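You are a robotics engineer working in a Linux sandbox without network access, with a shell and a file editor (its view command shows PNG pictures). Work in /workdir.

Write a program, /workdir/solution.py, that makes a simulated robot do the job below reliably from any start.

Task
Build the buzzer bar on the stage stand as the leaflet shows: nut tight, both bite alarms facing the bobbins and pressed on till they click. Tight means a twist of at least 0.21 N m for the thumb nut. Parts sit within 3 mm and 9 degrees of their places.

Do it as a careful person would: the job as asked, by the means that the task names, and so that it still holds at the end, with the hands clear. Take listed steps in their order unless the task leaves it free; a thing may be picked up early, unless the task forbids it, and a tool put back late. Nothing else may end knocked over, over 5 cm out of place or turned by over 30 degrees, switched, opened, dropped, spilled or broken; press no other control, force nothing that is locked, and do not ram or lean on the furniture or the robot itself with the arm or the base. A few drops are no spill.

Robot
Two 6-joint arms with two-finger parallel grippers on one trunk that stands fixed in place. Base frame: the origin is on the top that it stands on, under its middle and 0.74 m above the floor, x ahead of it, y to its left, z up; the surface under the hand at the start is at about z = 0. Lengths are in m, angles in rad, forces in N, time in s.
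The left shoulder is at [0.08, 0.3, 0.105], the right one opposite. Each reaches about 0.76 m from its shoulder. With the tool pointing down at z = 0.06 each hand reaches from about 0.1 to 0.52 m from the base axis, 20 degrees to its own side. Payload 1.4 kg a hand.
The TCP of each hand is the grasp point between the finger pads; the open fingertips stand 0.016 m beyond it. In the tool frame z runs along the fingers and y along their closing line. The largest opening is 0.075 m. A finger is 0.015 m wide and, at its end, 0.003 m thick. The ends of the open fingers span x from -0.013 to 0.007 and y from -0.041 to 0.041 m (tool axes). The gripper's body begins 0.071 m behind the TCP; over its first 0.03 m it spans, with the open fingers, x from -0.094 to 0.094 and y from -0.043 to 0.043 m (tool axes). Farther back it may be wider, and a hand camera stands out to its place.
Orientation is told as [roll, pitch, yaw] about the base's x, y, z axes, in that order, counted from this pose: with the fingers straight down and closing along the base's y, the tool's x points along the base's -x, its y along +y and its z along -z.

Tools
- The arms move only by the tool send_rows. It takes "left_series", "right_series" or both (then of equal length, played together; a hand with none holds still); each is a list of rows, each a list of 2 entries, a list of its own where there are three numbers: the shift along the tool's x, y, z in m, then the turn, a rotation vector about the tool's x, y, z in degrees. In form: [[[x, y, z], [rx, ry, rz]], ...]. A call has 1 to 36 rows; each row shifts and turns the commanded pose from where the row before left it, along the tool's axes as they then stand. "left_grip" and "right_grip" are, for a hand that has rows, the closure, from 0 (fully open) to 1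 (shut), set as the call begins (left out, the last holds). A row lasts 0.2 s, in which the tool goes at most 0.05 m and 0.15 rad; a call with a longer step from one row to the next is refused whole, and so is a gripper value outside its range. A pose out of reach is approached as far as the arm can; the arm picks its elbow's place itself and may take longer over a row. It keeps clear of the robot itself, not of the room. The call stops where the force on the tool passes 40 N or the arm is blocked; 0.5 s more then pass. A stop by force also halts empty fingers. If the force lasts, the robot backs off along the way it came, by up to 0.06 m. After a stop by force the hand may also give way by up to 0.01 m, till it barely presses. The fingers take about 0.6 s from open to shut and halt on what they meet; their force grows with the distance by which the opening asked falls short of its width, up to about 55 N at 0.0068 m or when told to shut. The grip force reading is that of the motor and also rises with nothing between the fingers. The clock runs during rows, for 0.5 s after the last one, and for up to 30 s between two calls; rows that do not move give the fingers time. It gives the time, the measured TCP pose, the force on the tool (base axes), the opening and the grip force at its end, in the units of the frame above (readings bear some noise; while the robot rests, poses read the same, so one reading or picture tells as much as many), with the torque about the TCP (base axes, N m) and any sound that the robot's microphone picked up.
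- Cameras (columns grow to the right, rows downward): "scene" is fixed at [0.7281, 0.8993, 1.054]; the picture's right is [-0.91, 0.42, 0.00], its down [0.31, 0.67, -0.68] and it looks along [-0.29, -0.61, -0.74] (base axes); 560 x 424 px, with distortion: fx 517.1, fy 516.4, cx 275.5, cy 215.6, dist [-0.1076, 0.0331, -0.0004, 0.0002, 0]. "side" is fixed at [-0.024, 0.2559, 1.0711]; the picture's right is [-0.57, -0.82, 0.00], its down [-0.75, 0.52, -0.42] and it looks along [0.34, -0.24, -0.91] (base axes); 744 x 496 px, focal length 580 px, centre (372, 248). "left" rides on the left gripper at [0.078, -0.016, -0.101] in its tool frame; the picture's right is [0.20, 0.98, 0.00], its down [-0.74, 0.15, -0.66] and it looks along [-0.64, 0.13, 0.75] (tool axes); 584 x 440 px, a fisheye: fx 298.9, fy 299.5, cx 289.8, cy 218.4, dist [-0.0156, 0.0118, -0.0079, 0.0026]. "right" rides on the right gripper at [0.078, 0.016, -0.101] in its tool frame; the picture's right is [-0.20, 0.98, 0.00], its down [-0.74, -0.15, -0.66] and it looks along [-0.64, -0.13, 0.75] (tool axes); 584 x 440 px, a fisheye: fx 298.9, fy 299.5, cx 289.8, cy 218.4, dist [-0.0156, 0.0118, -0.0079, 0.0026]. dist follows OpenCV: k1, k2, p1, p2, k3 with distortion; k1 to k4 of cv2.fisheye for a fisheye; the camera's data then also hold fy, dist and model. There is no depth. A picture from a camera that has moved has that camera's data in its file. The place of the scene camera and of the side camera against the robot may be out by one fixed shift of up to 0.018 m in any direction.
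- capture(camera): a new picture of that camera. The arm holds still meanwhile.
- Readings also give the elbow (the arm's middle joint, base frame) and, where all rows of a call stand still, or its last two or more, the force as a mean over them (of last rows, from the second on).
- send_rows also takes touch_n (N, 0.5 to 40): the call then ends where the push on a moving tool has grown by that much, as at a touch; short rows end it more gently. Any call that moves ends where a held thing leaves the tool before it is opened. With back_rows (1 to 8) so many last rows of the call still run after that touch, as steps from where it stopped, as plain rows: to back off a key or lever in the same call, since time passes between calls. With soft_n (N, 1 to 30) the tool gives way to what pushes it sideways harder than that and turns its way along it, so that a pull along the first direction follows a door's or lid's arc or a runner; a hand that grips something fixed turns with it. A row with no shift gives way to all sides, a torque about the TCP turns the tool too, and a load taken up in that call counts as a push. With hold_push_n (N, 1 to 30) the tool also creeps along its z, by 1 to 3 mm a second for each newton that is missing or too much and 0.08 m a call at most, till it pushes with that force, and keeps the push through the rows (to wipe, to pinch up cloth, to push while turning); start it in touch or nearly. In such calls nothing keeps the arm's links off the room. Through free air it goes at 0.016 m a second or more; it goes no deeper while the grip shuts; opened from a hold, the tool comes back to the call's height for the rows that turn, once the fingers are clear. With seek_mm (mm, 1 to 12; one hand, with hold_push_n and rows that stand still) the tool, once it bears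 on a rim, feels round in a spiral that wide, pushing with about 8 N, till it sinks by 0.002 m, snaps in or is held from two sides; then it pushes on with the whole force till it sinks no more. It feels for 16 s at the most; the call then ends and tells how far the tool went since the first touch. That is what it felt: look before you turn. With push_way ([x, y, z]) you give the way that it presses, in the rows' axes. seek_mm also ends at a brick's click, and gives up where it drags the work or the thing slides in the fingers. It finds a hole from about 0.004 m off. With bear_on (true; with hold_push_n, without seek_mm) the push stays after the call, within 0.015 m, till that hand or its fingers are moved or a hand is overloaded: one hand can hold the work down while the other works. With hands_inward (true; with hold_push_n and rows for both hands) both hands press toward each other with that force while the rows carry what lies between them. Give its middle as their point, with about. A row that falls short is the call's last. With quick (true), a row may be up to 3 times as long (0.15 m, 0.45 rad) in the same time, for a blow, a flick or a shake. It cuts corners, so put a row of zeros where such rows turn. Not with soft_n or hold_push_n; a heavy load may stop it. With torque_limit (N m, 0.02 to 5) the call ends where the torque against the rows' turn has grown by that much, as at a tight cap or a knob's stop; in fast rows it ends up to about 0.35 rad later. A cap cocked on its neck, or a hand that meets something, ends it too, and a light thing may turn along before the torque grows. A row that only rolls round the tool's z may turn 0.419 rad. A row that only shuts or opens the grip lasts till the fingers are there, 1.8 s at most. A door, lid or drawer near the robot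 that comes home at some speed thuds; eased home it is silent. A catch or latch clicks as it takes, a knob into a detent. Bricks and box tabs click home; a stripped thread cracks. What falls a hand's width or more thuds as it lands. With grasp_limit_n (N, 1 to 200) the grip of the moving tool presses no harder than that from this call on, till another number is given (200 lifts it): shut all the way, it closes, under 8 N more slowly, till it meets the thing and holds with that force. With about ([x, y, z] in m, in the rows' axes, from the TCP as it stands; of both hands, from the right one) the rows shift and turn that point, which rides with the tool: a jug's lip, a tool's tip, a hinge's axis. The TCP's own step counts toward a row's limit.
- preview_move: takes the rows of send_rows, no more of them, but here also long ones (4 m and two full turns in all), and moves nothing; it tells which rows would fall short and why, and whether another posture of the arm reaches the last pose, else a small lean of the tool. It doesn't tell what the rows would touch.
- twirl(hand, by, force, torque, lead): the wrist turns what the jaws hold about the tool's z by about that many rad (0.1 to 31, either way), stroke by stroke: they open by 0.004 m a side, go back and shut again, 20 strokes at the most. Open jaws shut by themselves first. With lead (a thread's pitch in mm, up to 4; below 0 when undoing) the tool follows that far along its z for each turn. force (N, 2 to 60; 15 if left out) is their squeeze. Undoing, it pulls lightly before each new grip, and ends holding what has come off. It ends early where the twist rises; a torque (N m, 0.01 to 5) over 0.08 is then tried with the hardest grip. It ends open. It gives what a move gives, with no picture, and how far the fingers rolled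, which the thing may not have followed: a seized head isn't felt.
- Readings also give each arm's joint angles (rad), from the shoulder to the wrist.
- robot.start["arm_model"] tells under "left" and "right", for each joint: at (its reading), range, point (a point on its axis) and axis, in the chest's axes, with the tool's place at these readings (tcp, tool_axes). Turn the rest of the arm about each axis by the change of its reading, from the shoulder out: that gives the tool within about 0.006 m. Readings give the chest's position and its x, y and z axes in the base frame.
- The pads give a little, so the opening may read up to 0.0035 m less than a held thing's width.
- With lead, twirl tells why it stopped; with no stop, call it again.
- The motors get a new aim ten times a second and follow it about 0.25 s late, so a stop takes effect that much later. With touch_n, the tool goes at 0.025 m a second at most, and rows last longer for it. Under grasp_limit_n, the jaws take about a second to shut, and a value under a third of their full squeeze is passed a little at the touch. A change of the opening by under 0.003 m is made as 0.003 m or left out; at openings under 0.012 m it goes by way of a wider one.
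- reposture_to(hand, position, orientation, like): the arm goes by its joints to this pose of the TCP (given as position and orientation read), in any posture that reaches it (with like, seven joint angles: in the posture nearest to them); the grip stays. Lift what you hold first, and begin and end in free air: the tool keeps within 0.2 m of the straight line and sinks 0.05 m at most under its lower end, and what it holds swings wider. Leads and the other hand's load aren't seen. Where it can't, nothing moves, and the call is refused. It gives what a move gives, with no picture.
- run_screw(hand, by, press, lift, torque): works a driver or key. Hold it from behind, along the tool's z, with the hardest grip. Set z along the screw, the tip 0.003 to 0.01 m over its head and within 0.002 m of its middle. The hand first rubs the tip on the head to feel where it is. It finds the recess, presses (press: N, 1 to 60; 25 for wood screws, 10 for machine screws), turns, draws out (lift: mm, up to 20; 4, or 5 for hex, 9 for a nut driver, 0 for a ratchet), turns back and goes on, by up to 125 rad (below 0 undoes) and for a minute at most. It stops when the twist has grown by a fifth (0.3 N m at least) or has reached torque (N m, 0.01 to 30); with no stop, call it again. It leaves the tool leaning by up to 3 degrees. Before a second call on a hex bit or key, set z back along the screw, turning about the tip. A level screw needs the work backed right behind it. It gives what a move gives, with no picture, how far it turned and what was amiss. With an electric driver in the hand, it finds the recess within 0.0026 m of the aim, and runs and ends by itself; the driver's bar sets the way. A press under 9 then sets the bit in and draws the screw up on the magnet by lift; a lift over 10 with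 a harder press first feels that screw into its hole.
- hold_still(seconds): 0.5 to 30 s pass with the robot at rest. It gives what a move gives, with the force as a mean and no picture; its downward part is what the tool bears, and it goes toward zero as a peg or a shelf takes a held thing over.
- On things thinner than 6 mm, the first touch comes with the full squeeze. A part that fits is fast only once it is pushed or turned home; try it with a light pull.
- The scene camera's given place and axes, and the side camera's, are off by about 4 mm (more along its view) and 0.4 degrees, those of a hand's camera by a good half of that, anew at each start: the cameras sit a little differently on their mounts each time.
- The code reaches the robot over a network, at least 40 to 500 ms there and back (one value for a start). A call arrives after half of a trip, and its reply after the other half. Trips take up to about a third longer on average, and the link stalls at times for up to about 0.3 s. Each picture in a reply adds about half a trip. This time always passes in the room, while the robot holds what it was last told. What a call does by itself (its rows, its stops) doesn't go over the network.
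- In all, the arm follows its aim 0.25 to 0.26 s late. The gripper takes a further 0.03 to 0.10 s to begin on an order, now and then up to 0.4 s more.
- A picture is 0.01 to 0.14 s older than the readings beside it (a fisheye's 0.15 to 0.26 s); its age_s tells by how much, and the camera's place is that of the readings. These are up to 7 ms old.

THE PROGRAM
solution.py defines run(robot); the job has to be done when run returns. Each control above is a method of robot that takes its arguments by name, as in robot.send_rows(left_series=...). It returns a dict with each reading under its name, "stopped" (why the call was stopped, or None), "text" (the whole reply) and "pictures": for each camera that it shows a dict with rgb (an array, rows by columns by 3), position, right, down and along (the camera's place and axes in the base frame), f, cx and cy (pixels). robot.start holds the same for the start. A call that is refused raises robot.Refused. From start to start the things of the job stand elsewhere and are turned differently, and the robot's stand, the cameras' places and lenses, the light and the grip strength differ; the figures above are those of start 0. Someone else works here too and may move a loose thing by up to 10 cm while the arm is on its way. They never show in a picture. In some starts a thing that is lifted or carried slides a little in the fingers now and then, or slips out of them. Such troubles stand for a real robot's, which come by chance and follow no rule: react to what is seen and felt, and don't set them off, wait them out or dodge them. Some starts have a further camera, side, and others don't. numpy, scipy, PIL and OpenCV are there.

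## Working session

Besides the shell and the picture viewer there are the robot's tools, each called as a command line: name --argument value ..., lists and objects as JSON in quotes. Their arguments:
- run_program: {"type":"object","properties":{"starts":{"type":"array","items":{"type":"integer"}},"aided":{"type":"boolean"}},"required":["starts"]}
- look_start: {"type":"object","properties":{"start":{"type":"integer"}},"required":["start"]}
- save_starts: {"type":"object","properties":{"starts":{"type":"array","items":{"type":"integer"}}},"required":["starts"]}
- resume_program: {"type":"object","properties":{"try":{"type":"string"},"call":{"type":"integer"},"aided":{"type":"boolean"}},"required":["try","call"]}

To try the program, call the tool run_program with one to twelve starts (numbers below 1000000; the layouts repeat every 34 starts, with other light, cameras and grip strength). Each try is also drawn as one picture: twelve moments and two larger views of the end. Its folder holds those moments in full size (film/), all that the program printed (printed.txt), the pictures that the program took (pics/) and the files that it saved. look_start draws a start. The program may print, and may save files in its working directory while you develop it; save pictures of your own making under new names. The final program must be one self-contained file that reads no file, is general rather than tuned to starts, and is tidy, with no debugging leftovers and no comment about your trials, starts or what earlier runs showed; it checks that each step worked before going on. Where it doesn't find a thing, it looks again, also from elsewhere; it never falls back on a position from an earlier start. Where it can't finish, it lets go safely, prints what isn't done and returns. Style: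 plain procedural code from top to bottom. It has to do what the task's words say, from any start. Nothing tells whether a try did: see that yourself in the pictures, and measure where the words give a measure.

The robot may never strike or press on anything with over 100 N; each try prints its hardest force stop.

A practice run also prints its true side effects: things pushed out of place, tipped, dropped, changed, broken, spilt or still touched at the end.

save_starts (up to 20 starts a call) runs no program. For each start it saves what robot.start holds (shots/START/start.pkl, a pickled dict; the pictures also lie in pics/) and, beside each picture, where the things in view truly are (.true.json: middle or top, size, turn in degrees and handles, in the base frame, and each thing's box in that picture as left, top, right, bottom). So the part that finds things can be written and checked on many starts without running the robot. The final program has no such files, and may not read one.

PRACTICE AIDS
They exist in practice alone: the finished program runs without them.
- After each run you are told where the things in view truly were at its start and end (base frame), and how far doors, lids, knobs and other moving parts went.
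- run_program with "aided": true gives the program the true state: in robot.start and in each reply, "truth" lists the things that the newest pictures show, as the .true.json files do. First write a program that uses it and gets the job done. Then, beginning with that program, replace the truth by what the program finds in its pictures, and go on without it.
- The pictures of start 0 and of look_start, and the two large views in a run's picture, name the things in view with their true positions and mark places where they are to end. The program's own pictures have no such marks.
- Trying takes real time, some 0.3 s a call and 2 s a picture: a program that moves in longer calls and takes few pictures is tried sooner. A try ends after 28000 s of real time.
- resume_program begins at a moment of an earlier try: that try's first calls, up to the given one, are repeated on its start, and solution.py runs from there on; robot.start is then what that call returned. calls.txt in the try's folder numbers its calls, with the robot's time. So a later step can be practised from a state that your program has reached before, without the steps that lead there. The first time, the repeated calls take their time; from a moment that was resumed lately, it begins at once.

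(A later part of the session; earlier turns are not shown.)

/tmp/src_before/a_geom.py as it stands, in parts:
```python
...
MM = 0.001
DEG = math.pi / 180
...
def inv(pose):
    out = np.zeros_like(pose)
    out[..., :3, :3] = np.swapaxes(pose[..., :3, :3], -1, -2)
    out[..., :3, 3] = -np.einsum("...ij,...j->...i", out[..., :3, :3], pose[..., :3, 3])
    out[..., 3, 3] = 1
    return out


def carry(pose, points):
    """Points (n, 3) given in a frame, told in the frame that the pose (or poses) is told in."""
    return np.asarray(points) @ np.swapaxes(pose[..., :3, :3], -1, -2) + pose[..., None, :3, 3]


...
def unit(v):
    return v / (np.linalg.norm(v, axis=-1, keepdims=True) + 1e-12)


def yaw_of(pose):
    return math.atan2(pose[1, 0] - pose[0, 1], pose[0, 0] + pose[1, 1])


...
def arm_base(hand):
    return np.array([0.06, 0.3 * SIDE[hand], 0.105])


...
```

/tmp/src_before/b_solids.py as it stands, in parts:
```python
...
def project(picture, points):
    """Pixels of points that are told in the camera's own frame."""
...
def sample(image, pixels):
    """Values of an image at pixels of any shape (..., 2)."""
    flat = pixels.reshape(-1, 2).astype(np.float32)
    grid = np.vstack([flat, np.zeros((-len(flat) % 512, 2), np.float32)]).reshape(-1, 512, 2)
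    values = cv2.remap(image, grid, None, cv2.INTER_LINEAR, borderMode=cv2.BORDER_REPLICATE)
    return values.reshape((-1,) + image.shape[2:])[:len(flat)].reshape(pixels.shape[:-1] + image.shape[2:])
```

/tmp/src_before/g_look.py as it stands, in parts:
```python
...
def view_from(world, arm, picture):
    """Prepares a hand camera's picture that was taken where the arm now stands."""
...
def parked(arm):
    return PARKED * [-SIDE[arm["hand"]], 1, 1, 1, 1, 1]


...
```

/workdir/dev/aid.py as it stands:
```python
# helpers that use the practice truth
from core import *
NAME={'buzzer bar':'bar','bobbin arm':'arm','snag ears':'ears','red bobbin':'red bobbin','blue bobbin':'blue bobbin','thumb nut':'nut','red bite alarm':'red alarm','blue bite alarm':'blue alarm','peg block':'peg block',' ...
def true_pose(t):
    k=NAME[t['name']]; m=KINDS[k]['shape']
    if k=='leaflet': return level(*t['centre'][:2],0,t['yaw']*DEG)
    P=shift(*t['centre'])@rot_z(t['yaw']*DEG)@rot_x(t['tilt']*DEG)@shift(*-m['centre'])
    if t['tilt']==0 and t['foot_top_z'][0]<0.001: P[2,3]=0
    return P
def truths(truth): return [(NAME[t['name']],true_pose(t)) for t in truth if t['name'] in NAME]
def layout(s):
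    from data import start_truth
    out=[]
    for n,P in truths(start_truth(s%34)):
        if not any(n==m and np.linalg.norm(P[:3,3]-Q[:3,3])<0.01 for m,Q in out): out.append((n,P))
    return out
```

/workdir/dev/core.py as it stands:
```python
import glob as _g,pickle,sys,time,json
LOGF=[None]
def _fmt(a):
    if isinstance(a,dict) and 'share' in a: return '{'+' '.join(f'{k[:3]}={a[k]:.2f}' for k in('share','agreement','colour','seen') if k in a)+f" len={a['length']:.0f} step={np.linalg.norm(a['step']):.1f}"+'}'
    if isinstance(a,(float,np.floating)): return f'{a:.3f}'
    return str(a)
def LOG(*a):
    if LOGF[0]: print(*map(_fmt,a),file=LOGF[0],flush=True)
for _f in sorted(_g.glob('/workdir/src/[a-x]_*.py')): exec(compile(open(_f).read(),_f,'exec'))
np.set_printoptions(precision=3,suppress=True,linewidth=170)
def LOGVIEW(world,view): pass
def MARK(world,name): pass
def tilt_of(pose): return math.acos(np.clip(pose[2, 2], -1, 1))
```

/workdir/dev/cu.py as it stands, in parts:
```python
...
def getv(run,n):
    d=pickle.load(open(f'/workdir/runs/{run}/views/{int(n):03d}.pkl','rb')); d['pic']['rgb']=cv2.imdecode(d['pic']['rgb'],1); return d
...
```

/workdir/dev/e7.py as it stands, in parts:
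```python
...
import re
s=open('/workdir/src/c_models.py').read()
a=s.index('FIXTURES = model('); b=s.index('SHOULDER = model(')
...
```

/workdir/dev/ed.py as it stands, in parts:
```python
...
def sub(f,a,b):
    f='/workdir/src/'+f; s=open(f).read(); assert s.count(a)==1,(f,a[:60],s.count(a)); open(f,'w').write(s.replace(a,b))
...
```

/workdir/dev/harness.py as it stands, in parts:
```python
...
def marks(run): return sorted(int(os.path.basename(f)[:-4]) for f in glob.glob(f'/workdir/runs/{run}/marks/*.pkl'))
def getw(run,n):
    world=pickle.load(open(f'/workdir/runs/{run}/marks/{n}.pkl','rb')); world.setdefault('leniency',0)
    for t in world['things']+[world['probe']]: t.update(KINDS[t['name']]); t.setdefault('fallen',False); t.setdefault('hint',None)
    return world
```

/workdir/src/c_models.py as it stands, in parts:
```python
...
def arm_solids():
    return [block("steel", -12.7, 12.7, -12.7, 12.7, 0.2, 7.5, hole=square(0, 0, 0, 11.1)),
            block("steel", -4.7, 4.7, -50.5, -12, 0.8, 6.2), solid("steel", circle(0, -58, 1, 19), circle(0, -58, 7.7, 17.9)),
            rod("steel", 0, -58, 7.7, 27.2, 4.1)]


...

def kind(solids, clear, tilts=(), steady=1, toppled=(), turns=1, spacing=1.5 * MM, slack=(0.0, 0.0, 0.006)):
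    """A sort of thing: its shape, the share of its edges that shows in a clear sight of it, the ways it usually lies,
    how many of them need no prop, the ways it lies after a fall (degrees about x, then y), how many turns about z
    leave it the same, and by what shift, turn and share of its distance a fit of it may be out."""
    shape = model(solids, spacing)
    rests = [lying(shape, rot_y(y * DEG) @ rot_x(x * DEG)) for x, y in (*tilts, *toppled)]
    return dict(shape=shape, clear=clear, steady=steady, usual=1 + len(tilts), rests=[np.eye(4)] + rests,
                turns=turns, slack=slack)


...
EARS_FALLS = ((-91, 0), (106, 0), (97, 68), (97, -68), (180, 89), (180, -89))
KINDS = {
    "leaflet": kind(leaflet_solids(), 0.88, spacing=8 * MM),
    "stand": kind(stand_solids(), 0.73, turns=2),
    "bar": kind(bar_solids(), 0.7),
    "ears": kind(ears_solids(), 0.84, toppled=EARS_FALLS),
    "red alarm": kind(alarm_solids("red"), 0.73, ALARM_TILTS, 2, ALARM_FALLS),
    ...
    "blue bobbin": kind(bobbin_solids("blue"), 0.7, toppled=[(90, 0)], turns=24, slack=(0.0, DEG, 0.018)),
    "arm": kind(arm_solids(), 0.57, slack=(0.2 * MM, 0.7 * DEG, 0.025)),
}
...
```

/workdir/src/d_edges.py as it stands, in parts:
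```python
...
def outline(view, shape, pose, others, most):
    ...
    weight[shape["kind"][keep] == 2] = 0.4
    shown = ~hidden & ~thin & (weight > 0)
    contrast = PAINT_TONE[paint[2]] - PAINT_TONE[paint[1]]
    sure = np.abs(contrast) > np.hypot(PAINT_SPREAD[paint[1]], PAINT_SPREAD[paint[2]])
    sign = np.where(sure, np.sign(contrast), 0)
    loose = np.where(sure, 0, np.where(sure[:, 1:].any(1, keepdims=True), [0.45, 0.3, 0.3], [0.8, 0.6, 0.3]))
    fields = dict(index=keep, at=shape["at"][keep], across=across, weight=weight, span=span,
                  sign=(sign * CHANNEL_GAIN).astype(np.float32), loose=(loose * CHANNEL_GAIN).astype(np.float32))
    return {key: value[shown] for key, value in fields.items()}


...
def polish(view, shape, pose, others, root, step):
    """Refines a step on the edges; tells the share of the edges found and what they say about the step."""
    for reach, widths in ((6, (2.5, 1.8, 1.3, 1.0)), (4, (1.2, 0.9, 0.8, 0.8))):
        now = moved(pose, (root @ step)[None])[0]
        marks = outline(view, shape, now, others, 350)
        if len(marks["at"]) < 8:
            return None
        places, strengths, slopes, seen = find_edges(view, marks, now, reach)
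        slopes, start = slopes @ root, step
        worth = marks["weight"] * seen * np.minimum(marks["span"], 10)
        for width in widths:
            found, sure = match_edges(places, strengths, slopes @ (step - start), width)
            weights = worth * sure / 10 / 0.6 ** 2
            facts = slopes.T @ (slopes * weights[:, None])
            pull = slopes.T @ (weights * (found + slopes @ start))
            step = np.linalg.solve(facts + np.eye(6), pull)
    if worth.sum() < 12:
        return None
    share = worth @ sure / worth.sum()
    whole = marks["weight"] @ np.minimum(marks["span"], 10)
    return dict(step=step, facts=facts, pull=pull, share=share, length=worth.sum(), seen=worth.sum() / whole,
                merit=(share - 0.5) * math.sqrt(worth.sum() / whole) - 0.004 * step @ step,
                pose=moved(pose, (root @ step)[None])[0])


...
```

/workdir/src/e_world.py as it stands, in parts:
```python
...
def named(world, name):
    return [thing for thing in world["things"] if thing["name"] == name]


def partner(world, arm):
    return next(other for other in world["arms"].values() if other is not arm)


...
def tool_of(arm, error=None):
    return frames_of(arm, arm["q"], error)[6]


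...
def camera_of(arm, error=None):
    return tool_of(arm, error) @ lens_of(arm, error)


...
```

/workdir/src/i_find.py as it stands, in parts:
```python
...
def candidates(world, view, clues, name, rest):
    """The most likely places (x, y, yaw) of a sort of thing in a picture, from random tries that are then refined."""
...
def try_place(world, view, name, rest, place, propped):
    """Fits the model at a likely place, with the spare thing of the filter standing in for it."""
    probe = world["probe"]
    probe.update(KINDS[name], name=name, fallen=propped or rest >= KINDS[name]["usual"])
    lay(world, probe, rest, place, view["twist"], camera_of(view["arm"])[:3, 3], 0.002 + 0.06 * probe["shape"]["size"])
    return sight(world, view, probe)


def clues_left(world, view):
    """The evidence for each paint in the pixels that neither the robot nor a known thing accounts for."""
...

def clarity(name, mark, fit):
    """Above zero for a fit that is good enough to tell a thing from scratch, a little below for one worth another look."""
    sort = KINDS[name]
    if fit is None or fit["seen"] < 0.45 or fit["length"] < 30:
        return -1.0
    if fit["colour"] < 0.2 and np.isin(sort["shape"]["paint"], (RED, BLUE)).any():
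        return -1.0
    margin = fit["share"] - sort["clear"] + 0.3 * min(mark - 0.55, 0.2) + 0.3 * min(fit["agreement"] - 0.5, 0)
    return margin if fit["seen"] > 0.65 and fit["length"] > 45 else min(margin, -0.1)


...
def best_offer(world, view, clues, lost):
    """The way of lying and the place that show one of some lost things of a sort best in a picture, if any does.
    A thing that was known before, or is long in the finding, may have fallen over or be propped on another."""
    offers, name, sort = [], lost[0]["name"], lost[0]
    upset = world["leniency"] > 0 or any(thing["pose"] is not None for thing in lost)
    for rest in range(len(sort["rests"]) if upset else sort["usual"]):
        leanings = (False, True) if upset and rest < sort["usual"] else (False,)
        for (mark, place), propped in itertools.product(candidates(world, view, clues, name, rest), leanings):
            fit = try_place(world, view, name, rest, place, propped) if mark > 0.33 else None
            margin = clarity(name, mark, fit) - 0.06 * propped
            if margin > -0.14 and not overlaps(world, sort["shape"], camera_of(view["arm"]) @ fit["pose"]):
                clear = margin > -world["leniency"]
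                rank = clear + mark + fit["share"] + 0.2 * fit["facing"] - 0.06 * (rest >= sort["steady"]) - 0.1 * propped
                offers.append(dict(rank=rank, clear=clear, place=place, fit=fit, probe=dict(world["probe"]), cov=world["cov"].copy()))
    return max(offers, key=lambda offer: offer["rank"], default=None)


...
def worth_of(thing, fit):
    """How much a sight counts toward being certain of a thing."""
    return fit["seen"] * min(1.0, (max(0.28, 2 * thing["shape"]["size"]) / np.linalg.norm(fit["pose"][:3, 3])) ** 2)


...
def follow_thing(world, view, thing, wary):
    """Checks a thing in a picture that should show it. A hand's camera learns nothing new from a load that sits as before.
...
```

View /workdir/pics/a.png

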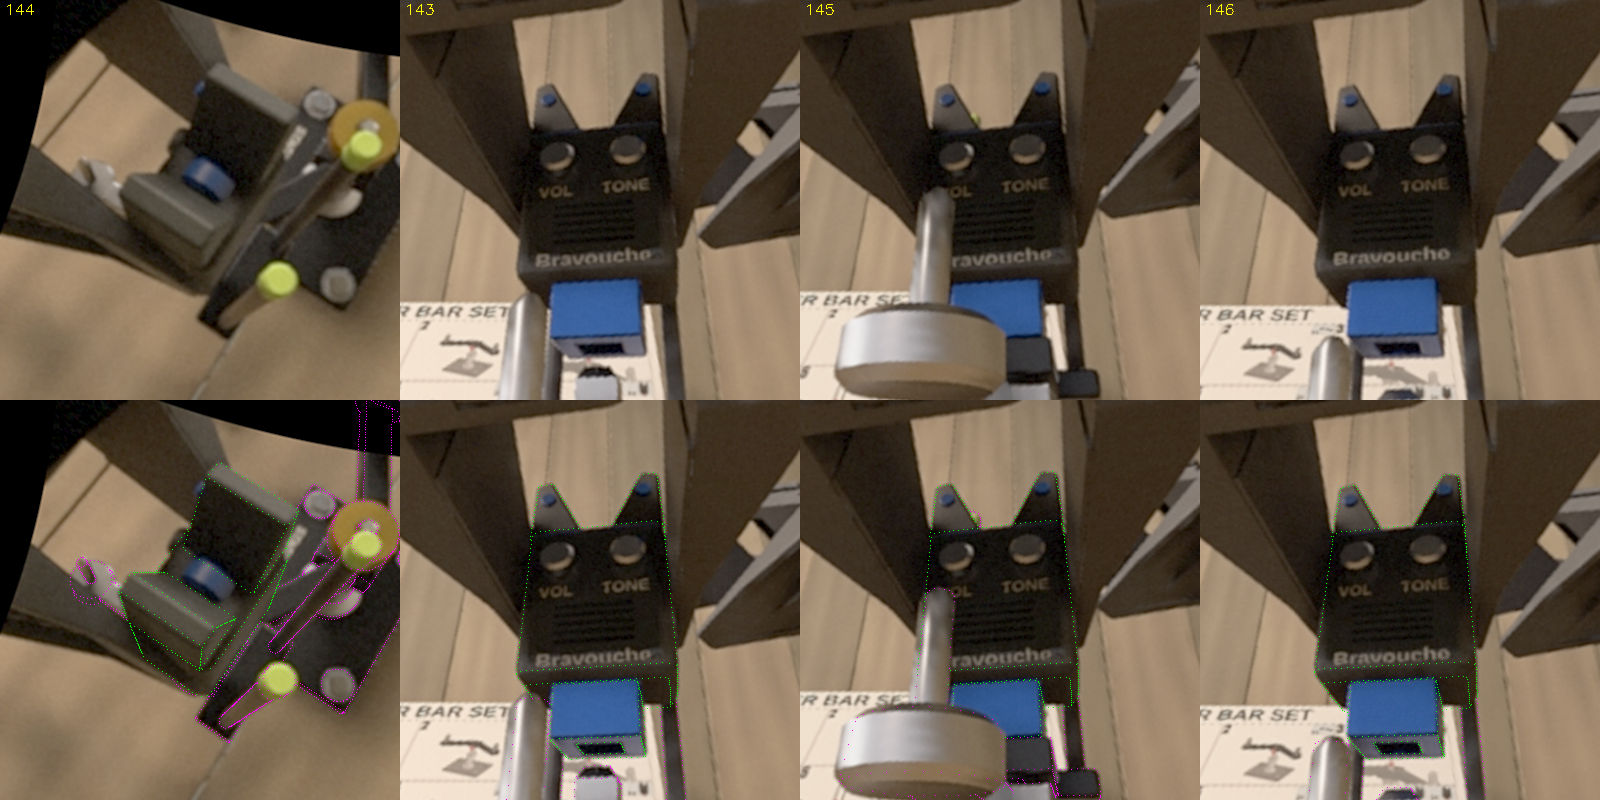

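```bash
cd /workdir/dev && cat > pressstat.py <<'E'
import re,glob,sys
from harness import *
for f in sorted(sum((glob.glob(f'/workdir/runs/{r}*/log.txt') for r in sys.argv[1:]),[])):
    run=f.split('/')[3]; P=[]; name=None
    def flush():
        global P
        if P:
            w=getw(run,mark); a=[a for a in w['arms'].values() if a['load']][0]; T=tool_of(a)
            F=np.array([p[2] for p in P]); d=np.array([p[0] for p in P]); o=P[-2][1] if len(P)>1 else P[-1][1]
            print(run,name[:4],a['hand'][0],'tilt %3.0f'%(math.acos(-T[2,2])/DEG),'reach %.2f'%np.linalg.norm(T[:2,3]-arm_base(a['hand'])[:2]),'depth %2.0f'%(d[-1]*1e3),'Fz',F[-2:,2],'Fxy %.0f'%np.hypot(*F[-1,:2]),'off',o.round(0),'CLICK' if click else 'no')
        P=[]
    click=False
    for l in open(f):
        if l.startswith(('FIT','SEATED')): flush(); click=False; name=l[4:]
        if l.startswith('MARK lined'): mark=int(l.split()[2])
        if 'snap' in l: click=True
        m=re.match(r'press (\S+) \[(.*?)\] \[(.*?)\]',l)
        if m: P.append((float(m[1]),np.array(m[2].split(),float),eval(m[3])))
    flush()
E
python3 pressstat.py 018 019 020
```

```text
018_start18 red  l tilt  36 reach 0.36 depth  8 Fz [12.5 14.4] Fxy 5 off [-1.  0.  1. 14. -8.  3.] CLICK
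018_start18 blue l tilt  42 reach 0.48 depth 17 Fz [16.6 19. ] Fxy 7 off [-1.  2. -2. 20. -8. -5.] CLICK
018_start36 red  l tilt  45 reach 0.30 depth  5 Fz [10.  15.3] Fxy 6 off [ 0. -0.  1.  2.  9.  3.] CLICK
018_start36 blue l tilt  35 reach 0.25 depth 11 Fz [16.1 22. ] Fxy 7 off [-0.  0. -2. 15. -6. -3.] CLICK
018_start67 red  l tilt  44 reach 0.36 depth 11 Fz [14.2 17.2] Fxy 7 off [-1.  1. -0. 18. -5.  1.] CLICK
018_start67 blue r tilt  33 reach 0.36 depth  8 Fz [12.1 14. ] Fxy 8 off [ 1.  1.  1.  9.  8. -1.] CLICK
019_start103 red  l tilt  42 reach 0.37 depth 17 Fz [18.7 20.4] Fxy 9 off [-1.  2. -4. 26.  1. -3.] CLICK
019_start103 blue l tilt  41 reach 0.49 depth 20 Fz [18.  17.9] Fxy 10 off [-1.  2. -2. 35. -7. -1.] CLICK
019_start106 red  r tilt  43 reach 0.41 depth 14 Fz [16.3 19.2] Fxy 9 off [ 1.  0.  0. 19. -3.  4.] CLICK
019_start106 blue r tilt  36 reach 0.32 depth  8 Fz [12.  17.2] Fxy 6 off [ 1. -1. -0. 11. -4.  2.] CLICK
019_start107 red  l tilt  28 reach 0.25 depth  8 Fz [15.3 19.6] Fxy 4 off [-0.  0. -1.  6.  1. -1.] CLICK
019_start107 blue l tilt  34 reach 0.27 depth  8 Fz [14.5 17.7] Fxy 7 off [-1.  1. -0. 10. -2. -0.] CLICK
019_start108 red  l tilt  29 reach 0.39 depth 14 Fz [14.1 19.5] Fxy 3 off [-0.  1. -2. 15. 14.  4.] CLICK
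019_start108 blue l tilt  34 reach 0.33 depth 14 Fz [19.3 23.1] Fxy 7 off [-0.  1. -3. 16.  1. -3.] CLICK
019_start109 red  l tilt  35 reach 0.36 depth  8 Fz [11.9 15.3] Fxy 4 off [ 1.  0.  0.  6. -0. -4.] CLICK
019_start109 blue l tilt  35 reach 0.32 depth 14 Fz [18.8 18.4] Fxy 14 off [ 0.  1. -2. 22. -1. -3.] CLICK
020_start112 red  l tilt  43 reach 0.39 depth  8 Fz [13.6 11.6] Fxy 11 off [ 0. -1.  0.  7.  3.  9.] CLICK
020_start112 blue l tilt  34 reach 0.35 depth 17 Fz [17.3 20.9] Fxy 12 off [-1.  0. -4. 24. -4. -2.] CLICK
020_start114 red  r tilt  27 reach 0.40 depth 17 Fz [18.3 23.1] Fxy 3 off [-0. -0. -1. 27.  4. -2.] CLICK
020_start114 blue l tilt  83 reach 0.56 depth 35 Fz [18.1 20.9] Fxy 3 off [  1.   5.  -2.  54. -43.  43.] no
020_start114 blue l tilt  84 reach 0.56 depth 35 Fz [17.5 19.2] Fxy 1 off [  1.   4.  -2.  46. -47.  36.] no
020_start114 blue l tilt  80 reach 0.56 depth 35 Fz [15.5 18.2] Fxy 2 off [  1.   4.  -2.  62. -56.  42.] no
020_start115 red  r tilt  45 reach 0.46 depth 20 Fz [16.9 19.6] Fxy 7 off [ 0.  2. -3. 34.  5.  4.] CLICK
020_start115 blue r tilt  33 reach 0.34 depth  8 Fz [14.2 17.1] Fxy 6 off [-0.  1.  0. 11.  2. -1.] CLICK
020_start116 red  l tilt  38 reach 0.38 depth 11 Fz [14.8 14.8] Fxy 4 off [ 0. -1. -0. 14.  3.  5.] CLICK
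020_start116 blue l tilt  27 reach 0.32 depth 11 Fz [17.2 19.4] Fxy 5 off [-0. -0. -1. 16.  5.  6.] CLICK
020_start117 red  l tilt  36 reach 0.39 depth 14 Fz [17.6 18.1] Fxy 7 off [ 1.  0. -1. 19.  5.  4.] CLICK
020_start117 blue l tilt  35 reach 0.34 depth 17 Fz [21.  23.3] Fxy 9 off [-1.  1. -5. 21.  2.  7.] CLICK
020_start118 red  l tilt  41 reach 0.38 depth 11 Fz [14.3 14. ] Fxy 6 off [-0.  1. -1. 22. -4.  8.] CLICK
020_start118 blue l tilt  28 reach 0.36 depth 14 Fz [18.8 22. ] Fxy 6 off [ 0.  1. -1. 21. -2. -1.] CLICK
020_start119 red  l tilt  38 reach 0.39 depth 14 Fz [15.1 19. ] Fxy 8 off [ 1.  0. -0. 19.  6.  7.] CLICK
020_start119 blue l tilt  35 reach 0.36 depth 11 Fz [16.4 17.9] Fxy 9 off [ 0.  1. -0. 18. -1. -3.] CLICK
020_start121 red  l tilt  37 reach 0.30 depth  8 Fz [16.2 17.6] Fxy 6 off [-0. -1. -1. -1.  3.  5.] CLICK
020_start121 blue l tilt  34 reach 0.25 depth 11 Fz [15.2 20.5] Fxy 9 off [-0.  0. -2. 10. -2. -1.] CLICK
020_start122 red  l tilt  39 reach 0.39 depth 17 Fz [18.6 19.6] Fxy 9 off [ 1.  1. -3. 24. -7.  2.] CLICK
020_start122 blue l tilt  34 reach 0.36 depth 17 Fz [18.4 20.9] Fxy 8 off [ 0.  1. -4. 20. -0. -5.] CLICK
```

```bash
cd /workdir && for r in 116 119 112; do echo == $r; grep -v '^   \|^look\|^found\|^hint\|^wring\|^turned\|^at grip\|^site\|^closed\|^down\|^press\|^go\|^NUT\|^lined' runs/020_start$r/log.txt | awk '/^FIT/{if(bad)print buf; buf=""; bad=0} {buf=buf"\n"substr($0,1,95)} /^wiggle|ASKEW|SITS [a-z ]*False|LOST/{bad=1} END{if(bad)print buf}' | awk '/^wiggle/{n++; if(n>2) next} !/^wiggle/{n=0} {print}' | grep -v '^PICK\|^PUT\|^$\|step'; done
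```

```text
== 116
FIT red bobbin 0.455
watch 0.262 0.667 0.935 0.225
MARK lined 448 883.000 look 127
lower 17.000 [ 0.27   0.452 20.274  7.866 -3.695 -0.629] [-0.9, 1.8, 5.2]
wiggle [ 1.629  3.802 21.069 24.304  3.745 44.074] [2.4, 3.9, 4.0]
wiggle [ 1.025  4.137 20.794 17.605 -5.932 -4.901] [-4.2, -2.9, 1.1]
FIT red bobbin 0.425
watch 0.288 0.708 0.942 0.212
MARK lined 468 906.200 look 132
lower 17.000 [ 0.537  1.427 20.064 14.34  -6.447 -3.512] [0.5, 1.8, 4.5]
wiggle [ 2.139  5.529 20.901 25.798  0.472 44.793] [0.6, 0.8, 1.8]
wiggle [ 0.71   6.048 19.984 21.196 -4.723 -0.353] [1.1, 0.2, 2.5]
FIT blue bobbin 0.407
watch 0.051 0.583 0.617 0.300
MARK lined 536 1026.700 look 151
lower 17.000 [-1.13   0.175 19.939  0.212  5.566 -1.104] [-0.6, 0.9, 3.7]
lower 13.000 [-1.591 -0.231 14.212 -2.85  10.615 -0.954] [0.3, -0.6, 1.7]
lower 9.000 [-1.574 -1.096 10.584 -6.962  9.703  0.438] [1.4, -3.1, 3.3]
lower 5.000 [-2.582 -1.18   9.166 -3.347 17.878  0.688] [-1.4, -3.2, 9.0]
wiggle [-2.079 -0.966  9.341 -4.48  20.287 50.741] [-2.3, 3.7, 5.5]
wiggle [-3.569 -1.225  9.606 -4.583 20.949  6.678] [-0.7, -2.3, 5.5]
== 119
FIT bar 0.392
HALT stopped in row 4 (left hand): the held thing left the tool; the commanded pose is now the 
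LOST bar
FIT blue alarm 0.111
watch 0.354 0.750 1.000 0.193
MARK lined 445 902.500 look 124
lower 10.600 [-1.151  1.567 13.406 14.545 -0.932 -2.465] [-0.9, -1.3, 6.3]
lower 6.600 [-0.683  1.761 12.483 19.653 -1.672 -3.739] [-2.8, 1.5, 11.1]
wiggle [ 0.367  3.52  13.271 19.894 -1.175 44.596] [-4.2, 5.9, 2.5]
wiggle [-0.525  3.677 13.368 21.497  2.611  3.805] [-1.5, 0.3, 7.9]
FIT blue bobbin 0.470
watch 0.054 0.333 0.970 0.256
MARK lined 530 1041.200 look 147
lower 17.000 [-1.192  1.071 17.534 -0.406  2.269 -3.099] [-0.3, -0.1, 1.4]
lower 13.000 [-1.91   0.195 12.624 -2.577  2.316 -2.351] [0.0, -2.1, 1.4]
lower 9.000 [-2.584 -0.098 10.1   -0.358  2.113 -0.641] [0.8, -2.7, 0.9]
lower 5.000 [-2.872  0.047  6.003 -0.663  2.93  -0.047] [0.0, -0.7, 1.0]
lower 1.000 [-1.086  1.01   4.386  6.107 -1.081 -5.053] [-2.3, 1.9, 5.8]
wiggle [ 1.563  1.794  4.296  3.042 -7.201 32.775] [-5.6, 3.5, 3.5]
wiggle [  0.958   2.223   3.907   3.227 -13.687  -8.666] [-4.5, 2.4, 3.6]
lower -2.000 [  1.293   1.172   1.083   4.9    -9.074 -23.674] [-5.3, 5.9, 3.8]
SITS blue bobbin True [1.194 1.352 0.425] [ 0.893 -0.296 -2.32 ]
SEATED blue bobbin True [ 5.664  0.25  -0.998] [ 5.768 -2.694  5.189]
no plan blue bobbin
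pick: not there [-0.002  0.     0.002 -0.022  0.204  0.006]
== 112
FIT red alarm 0.418
watch 0.491 0.792 0.990 0.241
MARK lined 366 680.800 look 101
lower 10.600 [-0.356  2.09  14.544  6.541 -0.608  2.703] [-0.1, 1.0, 7.1]
wiggle [ 0.252  2.808 14.705  8.022 -0.967 51.492] [0.9, 1.2, 4.2]
wiggle [-0.885  3.352 14.804  5.68  -3.448  4.288] [-7.7, 1.1, 1.3]
```

```bash
cd /workdir && sed -n '/SITS blue bobbin/,$p' runs/020_start119/log.txt | grep 'blue bobbin\|^look\|^[A-Zpn]\| arm' | cut -c1-140 | head -64; grep -h SEATED runs/020_*/log.txt | python3 -c "
import sys,re,numpy as np
R={}
for l in sys.stdin:
    m=re.match(r'SEATED (.*) (True|False) \[(.*?)\] \[(.*?)\]',l); R.setdefault(m[1].split()[-1],[]).append(np.r_[np.array(m[3].split(),float),np.array(m[4].split(),float)])
for k,v in R.items(): print(k,len(v),np.percentile(np.abs(v),90,axis=0).round(1),np.abs(v).max(0).round(1))
"
```

```text
SITS blue bobbin True [1.194 1.352 0.425] [ 0.893 -0.296 -2.32 ]
look 149 right
   shifted arm {sha=0.36 agr=0.56 col=0.00 see=1.00 len=105 step=1.4}
   seen arm True 1.000 86.665 -0.011 2.549 {sha=0.55 agr=0.55 col=0.00 see=1.00 len=80 step=2.7}
   shifted blue bobbin {sha=0.71 agr=0.65 col=0.68 see=1.00 len=193 step=5.5}
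   seen blue bobbin True 1.000 38.227 0.035 2.435 {sha=0.72 agr=0.63 col=0.68 see=1.00 len=201 step=4.4}
   seen arm True 0.490 47.316 0.098 0.603 {sha=0.73 agr=0.10 col=0.00 see=0.74 len=53 step=1.1}
SEATED blue bobbin True [ 5.664  0.25  -0.998] [ 5.768 -2.694  5.189]
look 150 left
   shifted arm {sha=0.38 agr=-0.22 col=0.00 see=1.00 len=256 step=2.3}
   seen arm True 1.000 79.812 -0.131 3.666 {sha=0.57 agr=-0.34 col=0.00 see=1.00 len=233 step=3.7}
   seen blue bobbin True 1.000 60.483 0.105 2.063 {sha=0.78 agr=0.79 col=0.97 see=1.00 len=242 step=3.5}
look 151 right
   seen arm True 0.567 38.512 -0.213 1.445 {sha=0.36 agr=0.48 col=0.00 see=0.37 len=83 step=3.6}
   seen arm True 1.000 65.877 0.017 0.740 {sha=0.67 agr=-0.03 col=0.00 see=1.00 len=159 step=2.8}
   seen blue bobbin True 1.000 38.542 0.068 0.774 {sha=0.75 agr=0.64 col=0.41 see=0.92 len=183 step=4.5}
no plan blue bobbin
look 152 right
   seen arm True 0.625 48.049 0.311 1.389 {sha=0.85 agr=0.91 col=0.00 see=0.89 len=67 step=4.0}
   seen arm True 1.000 72.795 0.150 0.759 {sha=0.76 agr=0.26 col=0.00 see=1.00 len=97 step=1.2}
   seen blue bobbin True 1.000 36.886 0.187 0.700 {sha=0.86 agr=0.80 col=0.66 see=1.00 len=232 step=4.0}
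look 153 right
   shifted arm {sha=0.38 agr=0.99 col=0.00 see=0.39 len=95 step=2.7}
   seen arm True 0.577 35.155 -0.019 3.407 {sha=0.52 agr=0.99 col=0.00 see=0.21 len=41 step=1.6}
   seen arm True 0.587 25.201 0.140 1.106 {sha=0.68 agr=0.84 col=0.00 see=0.49 len=24 step=0.8}
   seen blue bobbin True 1.000 41.555 0.012 0.855 {sha=0.73 agr=0.41 col=0.05 see=1.00 len=185 step=3.0}
PICK blue bobbin right 0.519 0.028 0.000 [-0.003  0.     0.026  0.     2.897  0.   ] [0.267 0.068 0.109]
look 154 right
   shifted arm {sha=0.48 agr=0.31 col=0.00 see=1.00 len=224 step=1.5}
   seen arm True 1.000 126.120 0.061 4.190 {sha=0.67 agr=0.25 col=0.00 see=1.00 len=217 step=4.3}
   vague arm True 1.000 79.463 -0.381 0.720 {sha=0.37 agr=-0.69 col=0.00 see=1.00 len=36 step=0.5}
   shifted blue bobbin {sha=0.76 agr=0.62 col=0.60 see=1.00 len=323 step=5.5}
   seen blue bobbin True 1.000 55.103 0.086 9.927 {sha=0.77 agr=0.58 col=0.59 see=1.00 len=312 step=1.9}
pick: not there [-0.002  0.     0.002 -0.022  0.204  0.006]
PICK blue bobbin left 0.452 0.041 0.000 [-0.002  0.     0.019  0.     2.409  0.   ] [0.265 0.073 0.1  ]
look 155 left
   seen arm True 1.000 68.617 0.233 3.218 {sha=0.81 agr=0.44 col=0.00 see=1.00 len=114 step=0.9}
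   seen arm True 0.365 41.252 0.303 0.900 {sha=0.84 agr=0.87 col=0.00 see=0.49 len=107 step=2.2}
   seen blue bobbin True 1.000 62.355 0.104 5.564 {sha=0.80 agr=0.54 col=0.99 see=1.00 len=358 step=2.2}
look 156 left
   seen arm True 1.000 74.820 0.103 1.266 {sha=0.66 agr=0.61 col=0.00 see=1.00 len=222 step=1.2}
   seen arm True 0.240 30.728 0.325 0.918 {sha=0.87 agr=0.88 col=0.00 see=0.37 len=81 step=1.1}
   seen blue bobbin True 1.000 65.623 0.101 0.731 {sha=0.79 agr=0.57 col=0.99 see=1.00 len=346 step=1.1}
look 157 left
   seen arm True 0.913 79.059 0.131 1.145 {sha=0.69 agr=0.60 col=0.00 see=0.94 len=211 step=0.9}
   seen arm True 0.173 24.633 0.339 0.938 {sha=0.88 agr=0.92 col=0.00 see=0.27 len=61 step=0.8}
   seen blue bobbin True 0.667 68.079 0.239 1.917 {sha=0.91 agr=0.81 col=0.99 see=0.63 len=228 step=3.7}
FIT blue bobbin 0.291
look 158 left
   seen arm True 1.000 116.933 0.112 1.247 {sha=0.65 agr=0.76 col=0.00 see=1.00 len=433 step=2.5}
   seen blue bobbin True 0.691 66.716 0.187 2.455 {sha=0.86 agr=0.81 col=0.99 see=0.65 len=274 step=2.6}
look 159 right
   seen arm True 0.990 109.019 0.105 1.103 {sha=0.65 agr=0.70 col=0.00 see=1.00 len=221 step=3.2}
   seen arm True 0.375 78.374 0.156 0.785 {sha=0.70 agr=0.80 col=0.00 see=0.61 len=71 step=4.4}
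   seen blue bobbin True 0.531 46.480 -0.086 1.836 {sha=0.68 agr=0.09 col=0.55 see=0.56 len=191 step=0.9}
look 160 left
   seen arm True 1.000 120.454 0.113 1.007 {sha=0.65 agr=0.81 col=0.00 see=1.00 len=409 step=1.6}
   seen blue bobbin True 0.691 64.996 0.170 2.388 {sha=0.84 agr=0.83 col=0.99 see=0.63 len=261 step=1.9}
look 161 right
   seen arm True 0.981 106.202 0.027 0.933 {sha=0.57 agr=0.65 col=0.00 see=1.00 len=208 step=2.8}
   seen arm True 0.298 74.810 0.177 0.750 {sha=0.72 agr=0.94 col=0.00 see=0.53 len=57 step=3.7}
   seen blue bobbin True 0.605 44.080 -0.086 1.483 {sha=0.66 agr=0.17 col=0.44 see=0.56 len=180 step=0.8}
MARK lined 576 1155.500 look 161
look 162 left
bar 19 [0.4 0.2 1.1 5.  0.3 0.8] [0.6 0.5 1.2 5.1 1.  1.7]
nut 19 [0.1 0.1 7.6 0.8 0.8 0. ] [0.2 0.2 8.  1.6 0.9 0.1]
arm 36 [0.4 0.7 1.1 4.8 3.3 1.6] [0.7 3.1 2.1 5.6 5.1 3.4]
ears 34 [0.4 0.6 0.7 5.3 0.5 0.8] [1.1 1.  1.2 5.5 1.2 4.7]
alarm 33 [0.4 0.5 0.4 0.7 0.5 1.1] [0.8 1.2 0.8 1.  0.5 1.7]
bobbin 33 [1.7 0.3 2.2 5.1 2.7 1.2] [5.7 1.9 3.2 7.1 3.5 5.2]
```

```bash
cd /workdir/dev && cat > stable.py <<'E'
from core import *
from scipy.spatial import ConvexHull
for name in ('arm','bar','ears'):
    sh=KINDS[name]['shape']; P=sh['points']; rng=np.random.default_rng(0)
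    X=rng.uniform(P.min(0),P.max(0),(400000,3)); ins=np.zeros(len(X),bool)
    for W in sh['walls']: ins|=((X@W[:,:3].T-W[:,3])<0).all(1)
    com=X[ins].mean(0); print(name,com*1e3)
    # roll random directions downhill to the nearest stable facet
    D=unit(rng.normal(size=(3000,3))); h=lambda D:((P-com)@D.T).max(0)
    for it in range(900):
        N=unit(D+rng.normal(size=D.shape)*0.03*(1-it/905)); b=h(N)<h(D); D[b]=N[b]
    left=np.ones(len(D),bool)
    while left.any():
        k=np.flatnonzero(left)[0]; m=left&(D@D[k]>0.995); left&=~m; up=-unit(D[m].mean(0))
        y=math.degrees(-math.asin(up[0])); x=math.degrees(math.atan2(up[1],up[2]))
        if m.mean()>0.004: print('  %.2f'%m.mean(),'x %.0f y %.0f'%(x,y),'h %.1f'%(h(-up[None])[0]*1e3),up)
E
python3 stable.py
```

```text
arm [  0.068 -23.495   4.413]
  0.12 x 168 y 70 h 12.1 [-0.939  0.074 -0.335]
  0.38 x 1 y 0 h 4.1 [-0.     0.015  1.   ]
  0.12 x 91 y -86 h 12.0 [ 0.998  0.069 -0.002]
  0.14 x -164 y 0 h 13.0 [-0.    -0.276 -0.961]
  0.10 x 91 y 86 h 11.9 [-0.998  0.069 -0.001]
  0.01 x -90 y -0 h 36.2 [ 0. -1.  0.]
  0.11 x 168 y -70 h 12.2 [ 0.939  0.074 -0.335]
bar [ -0.201 -18.985   8.579]
  0.28 x -143 y 0 h 23.3 [-0.    -0.598 -0.802]
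  0.37 x 0 y 0 h 8.6 [-0.  0.  1.]
  0.15 x 109 y 0 h 25.7 [-0.     0.943 -0.332]
  0.08 x -90 y -0 h 33.3 [ 0. -1. -0.]
  0.08 x 90 y 0 h 25.7 [-0.     1.    -0.001]
  0.00 x 23 y 0 h 17.8 [-0.     0.387  0.922]
ears [ 0.06  16.669 28.345]
  0.31 x -91 y -0 h 12.6 [ 0.   -1.   -0.02]
  0.10 x -0 y 0 h 28.3 [-0. -0.  1.]
  0.16 x 98 y -68 h 21.8 [ 0.924  0.379 -0.05 ]
  0.15 x 98 y 68 h 21.7 [-0.924  0.379 -0.05 ]
  0.17 x 106 y -0 h 22.0 [ 0.     0.959 -0.284]
  0.04 x 164 y -89 h 23.2 [ 1.     0.006 -0.019]
  0.04 x 161 y 89 h 23.0 [-1.     0.007 -0.019]
```

```bash
cd /workdir && cp -r src /tmp/src_020 && cat dev/ed.py dev/core.py && python3 - <<'E'
import sys; sys.path.insert(0,'dev')
from ed import *
sub('c_models','''def kind(solids, clear, tilts=(), steady=1, toppled=(), turns=1, spacing=1.5 * MM, slack=(0.0, 0.0, 0.006)):
    """A sort of thing: its shape, the share of its edges that shows in a clear sight of it, the ways it usually lies,
    how many of them need no prop, the ways it lies after a fall (degrees about x, then y), how many turns about z
    leave it the same, and by what shift, turn and share of its distance a fit of it may be out."""''',
'''def kind(solids, clear, tilts=(), steady=1, toppled=(), turns=1, spacing=1.5 * MM, slack=(0.0, 0.0, 0.006), least=45):
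    """A sort of thing: its shape, the share of its edges that shows in a clear sight of it, the ways it usually lies,
    how many of them need no prop, the ways it lies after a fall (degrees about x, then y), how many turns about z
    leave it the same, by what shift, turn and share of its distance a fit of it may be out, and the least length
    of edges (pixels) that tells it from the background."""''')
sub('c_models','turns=turns, slack=slack)','turns=turns, slack=slack, least=least)')
sub('c_models','''KINDS = {''','''ARM_FALLS = ((91, 86), (91, -86), (168, 70), (168, -70), (-164, 0))
KINDS = {''')
sub('c_models','"arm": kind(arm_solids(), 0.57, slack=(0.2 * MM, 0.7 * DEG, 0.025)),','"arm": kind(arm_solids(), 0.57, toppled=ARM_FALLS, slack=(0.2 * MM, 0.7 * DEG, 0.025), least=130),')
sub('d_edges','''    return {key: value[shown] for key, value in fields.items()}''','''    covered = hidden & (which[0] > 0) & (weight > 0)
    return dict({key: value[shown] for key, value in fields.items()}, bare=shown.sum() / (shown.sum() + covered.sum() + 1e-9))''')
sub('d_edges','''seen=worth.sum() / whole,
''','''seen=worth.sum() / whole, bare=marks["bare"],
''')
sub('i_find','''def clarity(name, mark, fit):''','''def clarity(name, mark, fit, leniency):''')
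sub('i_find','''    return margin if fit["seen"] > 0.65 and fit["length"] > 45 else min(margin, -0.1)''','''    whole = fit["seen"] > 0.65 - 2 * leniency and fit["bare"] > 0.55 - 2 * leniency and fit["length"] > sort["least"]
    return margin if whole else min(margin, -0.1)''')
sub('i_find','clarity(name, mark, fit) - 0.06','clarity(name, mark, fit, world["leniency"]) - 0.06')
sub('i_find','''    return fit["seen"] * min(1.0,''','''    return fit["seen"] * min(1.0, 1.5 * fit["bare"]) * min(1.0,''')
E
sed -i "s/for k in('share','agreement','colour','seen')/for k in('share','agreement','colour','seen','bare')/" dev/devtail.txt dev/core.py
cat > dev/refind.py <<'E'
# refind.py run mark name x y views... : offers per rest for a lost thing, in saved views
from cu import *
import core,time
def staged(run,mark,n,name,skip=None):
    w=getw(run,mark); d=getv(run,n)
    for t,(nm,P,sure,_) in zip([t for t in w['things'] if t['pose'] is not None],d['things']): t.update(pose=P,holder=None,sure=sure)
    arm=w['arms'][d['hand']]; arm['opening']=d['opening']; arm['load']=None; partner(w,arm)['q']=parked(partner(w,arm)); partner(w,arm)['load']=None
    lost=[t for t in named(w,name) if not t['seat']][:1]; lost[0]['sure']=False
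    view=view_from(w,arm,d['pic'])
    for t in w['things']:
        if t['sure']: follow_thing(w,view,t,False)
    return w,view,lost
if __name__=='__main__':
  run,mark,name=sys.argv[1:4]; at=np.array(sys.argv[4:6],float); LOGF[0]=open('/dev/null','w')
  for n in sys.argv[6:]:
    w,view,lost=staged(run,mark,n,name); clues=clues_left(w,view); C=camera_of(view['arm']); out=[]; t0=time.time()
    px=project(view['picture'],carry(inv(C),[np.r_[at,0.01]])); 
    if sample(view['free'],px)[0]<0.3: continue
    for rest in range(len(KINDS[name]['rests'])):
        for mark_,place in candidates(w,view,clues,name,rest):
            fit=try_place(w,view,name,rest,place,False) if mark_>0.2 else None
            if fit: out.append((mark_+fit['share'],f"r{rest} d{np.linalg.norm(carry(C@fit['pose'],[KINDS[name]['shape']['centre']])[0,:2]-at)*1e3:.0f} y{yaw_of(C@fit['pose']@inv(KINDS[name]['rests'][rest]))/DEG:.0f} m{mark_:.2f} s{fit['share']:.2f} a{fit['agreement']:.2f} l{fit['length']:.0f} c{clarity(name,mark_,fit,0):.2f}"))
    print(n,'%.2f'%np.linalg.norm(C[:3,3]-np.r_[at,0]),'%.0fs'%(time.time()-t0),' | '.join(o[1] for o in sorted(out)[::-1][:3]),flush=True)
E
cd dev; timeout 550 python3 refind.py 020_start111 338 arm 0.229 -0.04 61 62 64 65 66 67 68 69 70 71 72 73 74 75 76 77 78
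```

```text
import re
def sub(f,a,b):
    f='/workdir/src/'+f; s=open(f).read(); assert s.count(a)==1,(f,a[:60],s.count(a)); open(f,'w').write(s.replace(a,b))
def fn(f,name,text):
    "replace (or with text='' delete) a top-level function"
    f='/workdir/src/'+f; s=open(f).read()
    m=re.search(r'^def '+name+r'\(.*?(?=^\n\n\S|\Z)',s,re.S|re.M); assert m,(f,name)
    open(f,'w').write(s[:m.start()]+text.lstrip('\n')+s[m.end():] if text else s[:m.start()]+s[m.end():].lstrip('\n'))
import glob as _g,pickle,sys,time,json
LOGF=[None]
def _fmt(a):
    if isinstance(a,dict) and 'share' in a: return '{'+' '.join(f'{k[:3]}={a[k]:.2f}' for k in('share','agreement','colour','seen') if k in a)+f" len={a['length']:.0f} step={np.linalg.norm(a['step']):.1f}"+'}'
    if isinstance(a,(float,np.floating)): return f'{a:.3f}'
    return str(a)
def LOG(*a):
    if LOGF[0]: print(*map(_fmt,a),file=LOGF[0],flush=True)
for _f in sorted(_g.glob('/workdir/src/[a-x]_*.py')): exec(compile(open(_f).read(),_f,'exec'))
np.set_printoptions(precision=3,suppress=True,linewidth=170)
def LOGVIEW(world,view): pass
def MARK(world,name): pass
def tilt_of(pose): return math.acos(np.clip(pose[2, 2], -1, 1))Traceback (most recent call last):
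  File "<stdin>", line 3, in <module>
  File "/workdir/dev/ed.py", line 3, in sub
    f='/workdir/src/'+f; s=open(f).read(); assert s.count(a)==1,(f,a[:60],s.count(a)); open(f,'w').write(s.replace(a,b))
                           ~~~~^^^
FileNotFoundError: [Errno 2] No such file or directory: '/workdir/src/c_models'
Traceback (most recent call last):
  File "/workdir/dev/refind.py", line 22, in <module>
    if fit: out.append((mark_+fit['share'],f"r{rest} d{np.linalg.norm(carry(C@fit['pose'],[KINDS[name]['shape']['centre']])[0,:2]-at)*1e3:.0f} y{yaw_of(C@fit['pose']@inv(KINDS[name]['rests'][rest]))/DEG:.0f} m{mark_:.2f} s{fit['share']:.2f} a{fit['agreement']:.2f} l{fit['length']:.0f} c{clarity(name,mark_,fit,0):.2f}"))
                                                                                                                                                                                                                                                                                                ~~~~~~~^^^^^^^^^^^^^^^^^^
TypeError: clarity() takes 3 positional arguments but 4 were given
```

```bash
cd /workdir && sed -i "s#f='/workdir/src/'+f;#f='/workdir/src/'+f.removesuffix('.py')+'.py';#" dev/ed.py && python3 - <<'E'
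import sys; sys.path.insert(0,'dev')
from ed import *
sub('c_models','''def kind(solids, clear, tilts=(), steady=1, toppled=(), turns=1, spacing=1.5 * MM, slack=(0.0, 0.0, 0.006)):
    """A sort of thing: its shape, the share of its edges that shows in a clear sight of it, the ways it usually lies,
    how many of them need no prop, the ways it lies after a fall (degrees about x, then y), how many turns about z
    leave it the same, and by what shift, turn and share of its distance a fit of it may be out."""''',
'''def kind(solids, clear, tilts=(), steady=1, toppled=(), turns=1, spacing=1.5 * MM, slack=(0.0, 0.0, 0.006), least=45):
    """A sort of thing: its shape, the share of its edges that shows in a clear sight of it, the ways it usually lies,
    how many of them need no prop, the ways it lies after a fall (degrees about x, then y), how many turns about z
    leave it the same, by what shift, turn and share of its distance a fit of it may be out, and the least length
    of edges (pixels) that tells it from the background."""''')
sub('c_models','turns=turns, slack=slack)','turns=turns, slack=slack, least=least)')
sub('c_models','''KINDS = {''','''ARM_FALLS = ((91, 86), (91, -86), (168, 70), (168, -70), (-164, 0))
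KINDS = {''')
sub('c_models','"arm": kind(arm_solids(), 0.57, slack=(0.2 * MM, 0.7 * DEG, 0.025)),','"arm": kind(arm_solids(), 0.57, toppled=ARM_FALLS, slack=(0.2 * MM, 0.7 * DEG, 0.025), least=130),')
sub('d_edges','''    return {key: value[shown] for key, value in fields.items()}''','''    covered = hidden & (which[0] > 0) & (weight > 0)
    return dict({key: value[shown] for key, value in fields.items()}, bare=shown.sum() / (shown.sum() + covered.sum() + 1e-9))''')
sub('d_edges','''seen=worth.sum() / whole,
''','''seen=worth.sum() / whole, bare=marks["bare"],
''')
sub('i_find','''def clarity(name, mark, fit):''','''def clarity(name, mark, fit, leniency):''')
sub('i_find','''    return margin if fit["seen"] > 0.65 and fit["length"] > 45 else min(margin, -0.1)''','''    whole = fit["seen"] > 0.65 - 2 * leniency and fit["bare"] > 0.55 - 2 * leniency and fit["length"] > sort["least"]
    return margin if whole else min(margin, -0.1)''')
sub('i_find','clarity(name, mark, fit) - 0.06','clarity(name, mark, fit, world["leniency"]) - 0.06')
sub('i_find','''    return fit["seen"] * min(1.0,''','''    return fit["seen"] * min(1.0, 1.5 * fit["bare"]) * min(1.0,''')
E
cd dev; timeout 550 python3 refind.py 020_start111 338 arm 0.229 -0.04 61 62 64 65 66 67 68 69 70 71 72 73 74 75 76 77 78
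```

```text
61 0.21 2s r5 d164 y141 m0.48 s0.79 a1.00 l107 c-0.10 | r0 d697 y-160 m0.55 s0.62 a0.78 l95 c-0.10 | r0 d707 y-142 m0.53 s0.63 a0.70 l93 c-0.10
64 0.22 1s r0 d256 y134 m0.57 s0.90 a1.00 l20 c-1.00 | r3 d246 y113 m0.56 s0.84 a1.00 l18 c-1.00 | r0 d248 y132 m0.57 s0.68 a1.00 l26 c-1.00
65 0.27 2s r5 d7 y27 m0.47 s0.64 a0.24 l238 c-0.03 | r4 d41 y-147 m0.45 s0.62 a0.38 l180 c-0.01 | r3 d22 y175 m0.47 s0.59 a0.43 l189 c-0.03
66 0.23 2s r2 d289 y120 m0.23 s0.89 a1.00 l16 c-1.00 | r5 d90 y99 m0.22 s0.63 a0.44 l308 c-0.06 | r4 d378 y-138 m0.22 s0.57 a0.37 l58 c-0.13
67 0.24 1s r5 d747 y128 m0.38 s0.88 a0.87 l84 c-0.10 | r0 d766 y-13 m0.44 s0.79 a0.90 l61 c-0.10 | r5 d736 y139 m0.42 s0.79 a0.68 l89 c-0.10
```

```bash
cd /workdir && grep -n -A32 '^def cast' src/b_solids.py; grep -n 'cast(' src/*.py | cut -c1-150
```

```text
97:def cast(things, eye, rays):
98-    """For unit rays from an eye: distance to the first solid, its paint, and which of the (model, pose) pairs it is."""
99-    depth, paint, which = np.full(len(rays), np.inf), np.zeros(len(rays), int), np.full(len(rays), -1)
100-    for number, (shape, pose) in enumerate(things):
101-        origin, ways = (eye - pose[:3, 3]) @ pose[:3, :3], rays @ pose[:3, :3]
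102-        toward = shape["middle"] - origin
103-        along = ways @ toward.T
104-        near = ((toward ** 2).sum(1) - np.maximum(along, 0) ** 2) < shape["radius"] ** 2
105-        for k in np.flatnonzero(near.any(0)):
106-            some = np.flatnonzero(near[:, k])
107-            planes = shape["planes"][k]
108-            slope = ways[some] @ planes[:, :3].T
109-            reach = (planes[:, 3] - planes[:, :3] @ origin) / np.where(slope == 0, 1e-12, slope)
110-            enter, leave = np.where(slope < 0, reach, 0).max(1), np.where(slope >= 0, reach, np.inf).min(1)
111-            hit = (enter > 0) & (enter < leave) & (enter < depth[some])
112-            depth[some[hit]], paint[some[hit]], which[some[hit]] = enter[hit], shape["paint"][k], number
113-    return depth, paint, which
114-
115-
116-# ---------------------------------------------------------------- cameras
117-
118-def camera_pose(picture):
119-    u, _, v = np.linalg.svd(np.c_[picture["right"], picture["down"], picture["along"]])
120-    pose = shift(*picture["position"])
121-    pose[:3, :3] = u @ v
122-    return pose
123-
124-
125-def project(picture, points):
126-    """Pixels of points that are told in the camera's own frame."""
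127-    x, y, z = points[..., 0], points[..., 1], points[..., 2]
128-    k = picture.get("dist", np.zeros(5))
129-    if picture.get("model") == "fisheye":
src/b_solids.py:97:def cast(things, eye, rays):
src/d_edges.py:26:    free = np.minimum(cast(blockers, camera[:3, 3], ways)[0], 9).reshape(rays.shape[:2]).astype(np.float32)
src/d_edges.py:67:    depth, paint, which = (a.reshape(3, -1) for a in cast([(shape, pose)] + others, np.zeros(3), rays))
src/d_edges.py:245:    depth, paint, which = cast([(shape, pose)] + others, np.zeros(3), rays_of(view["picture"], pixels))
src/d_edges.py:263:    free = np.minimum(sample(view["free"], pixels), cast(others, np.zeros(3), unit(at).reshape(-1, 3))[0].reshape(distance.shape))
src/g_look.py:52:    return cast(blockers_for(world, arm), camera[:3, 3], unit(toward))[0] > np.linalg.norm(toward, axis=1) - 0.05
src/g_look.py:137:        free = np.array([cast(bodies, point, unit(eyes - point))[0] > np.linalg.norm(eyes - point, axis=1) for point in points]).T
src/i_find.py:22:            depth, paint, _ = cast([(shape, pose)], eye, rays)
```

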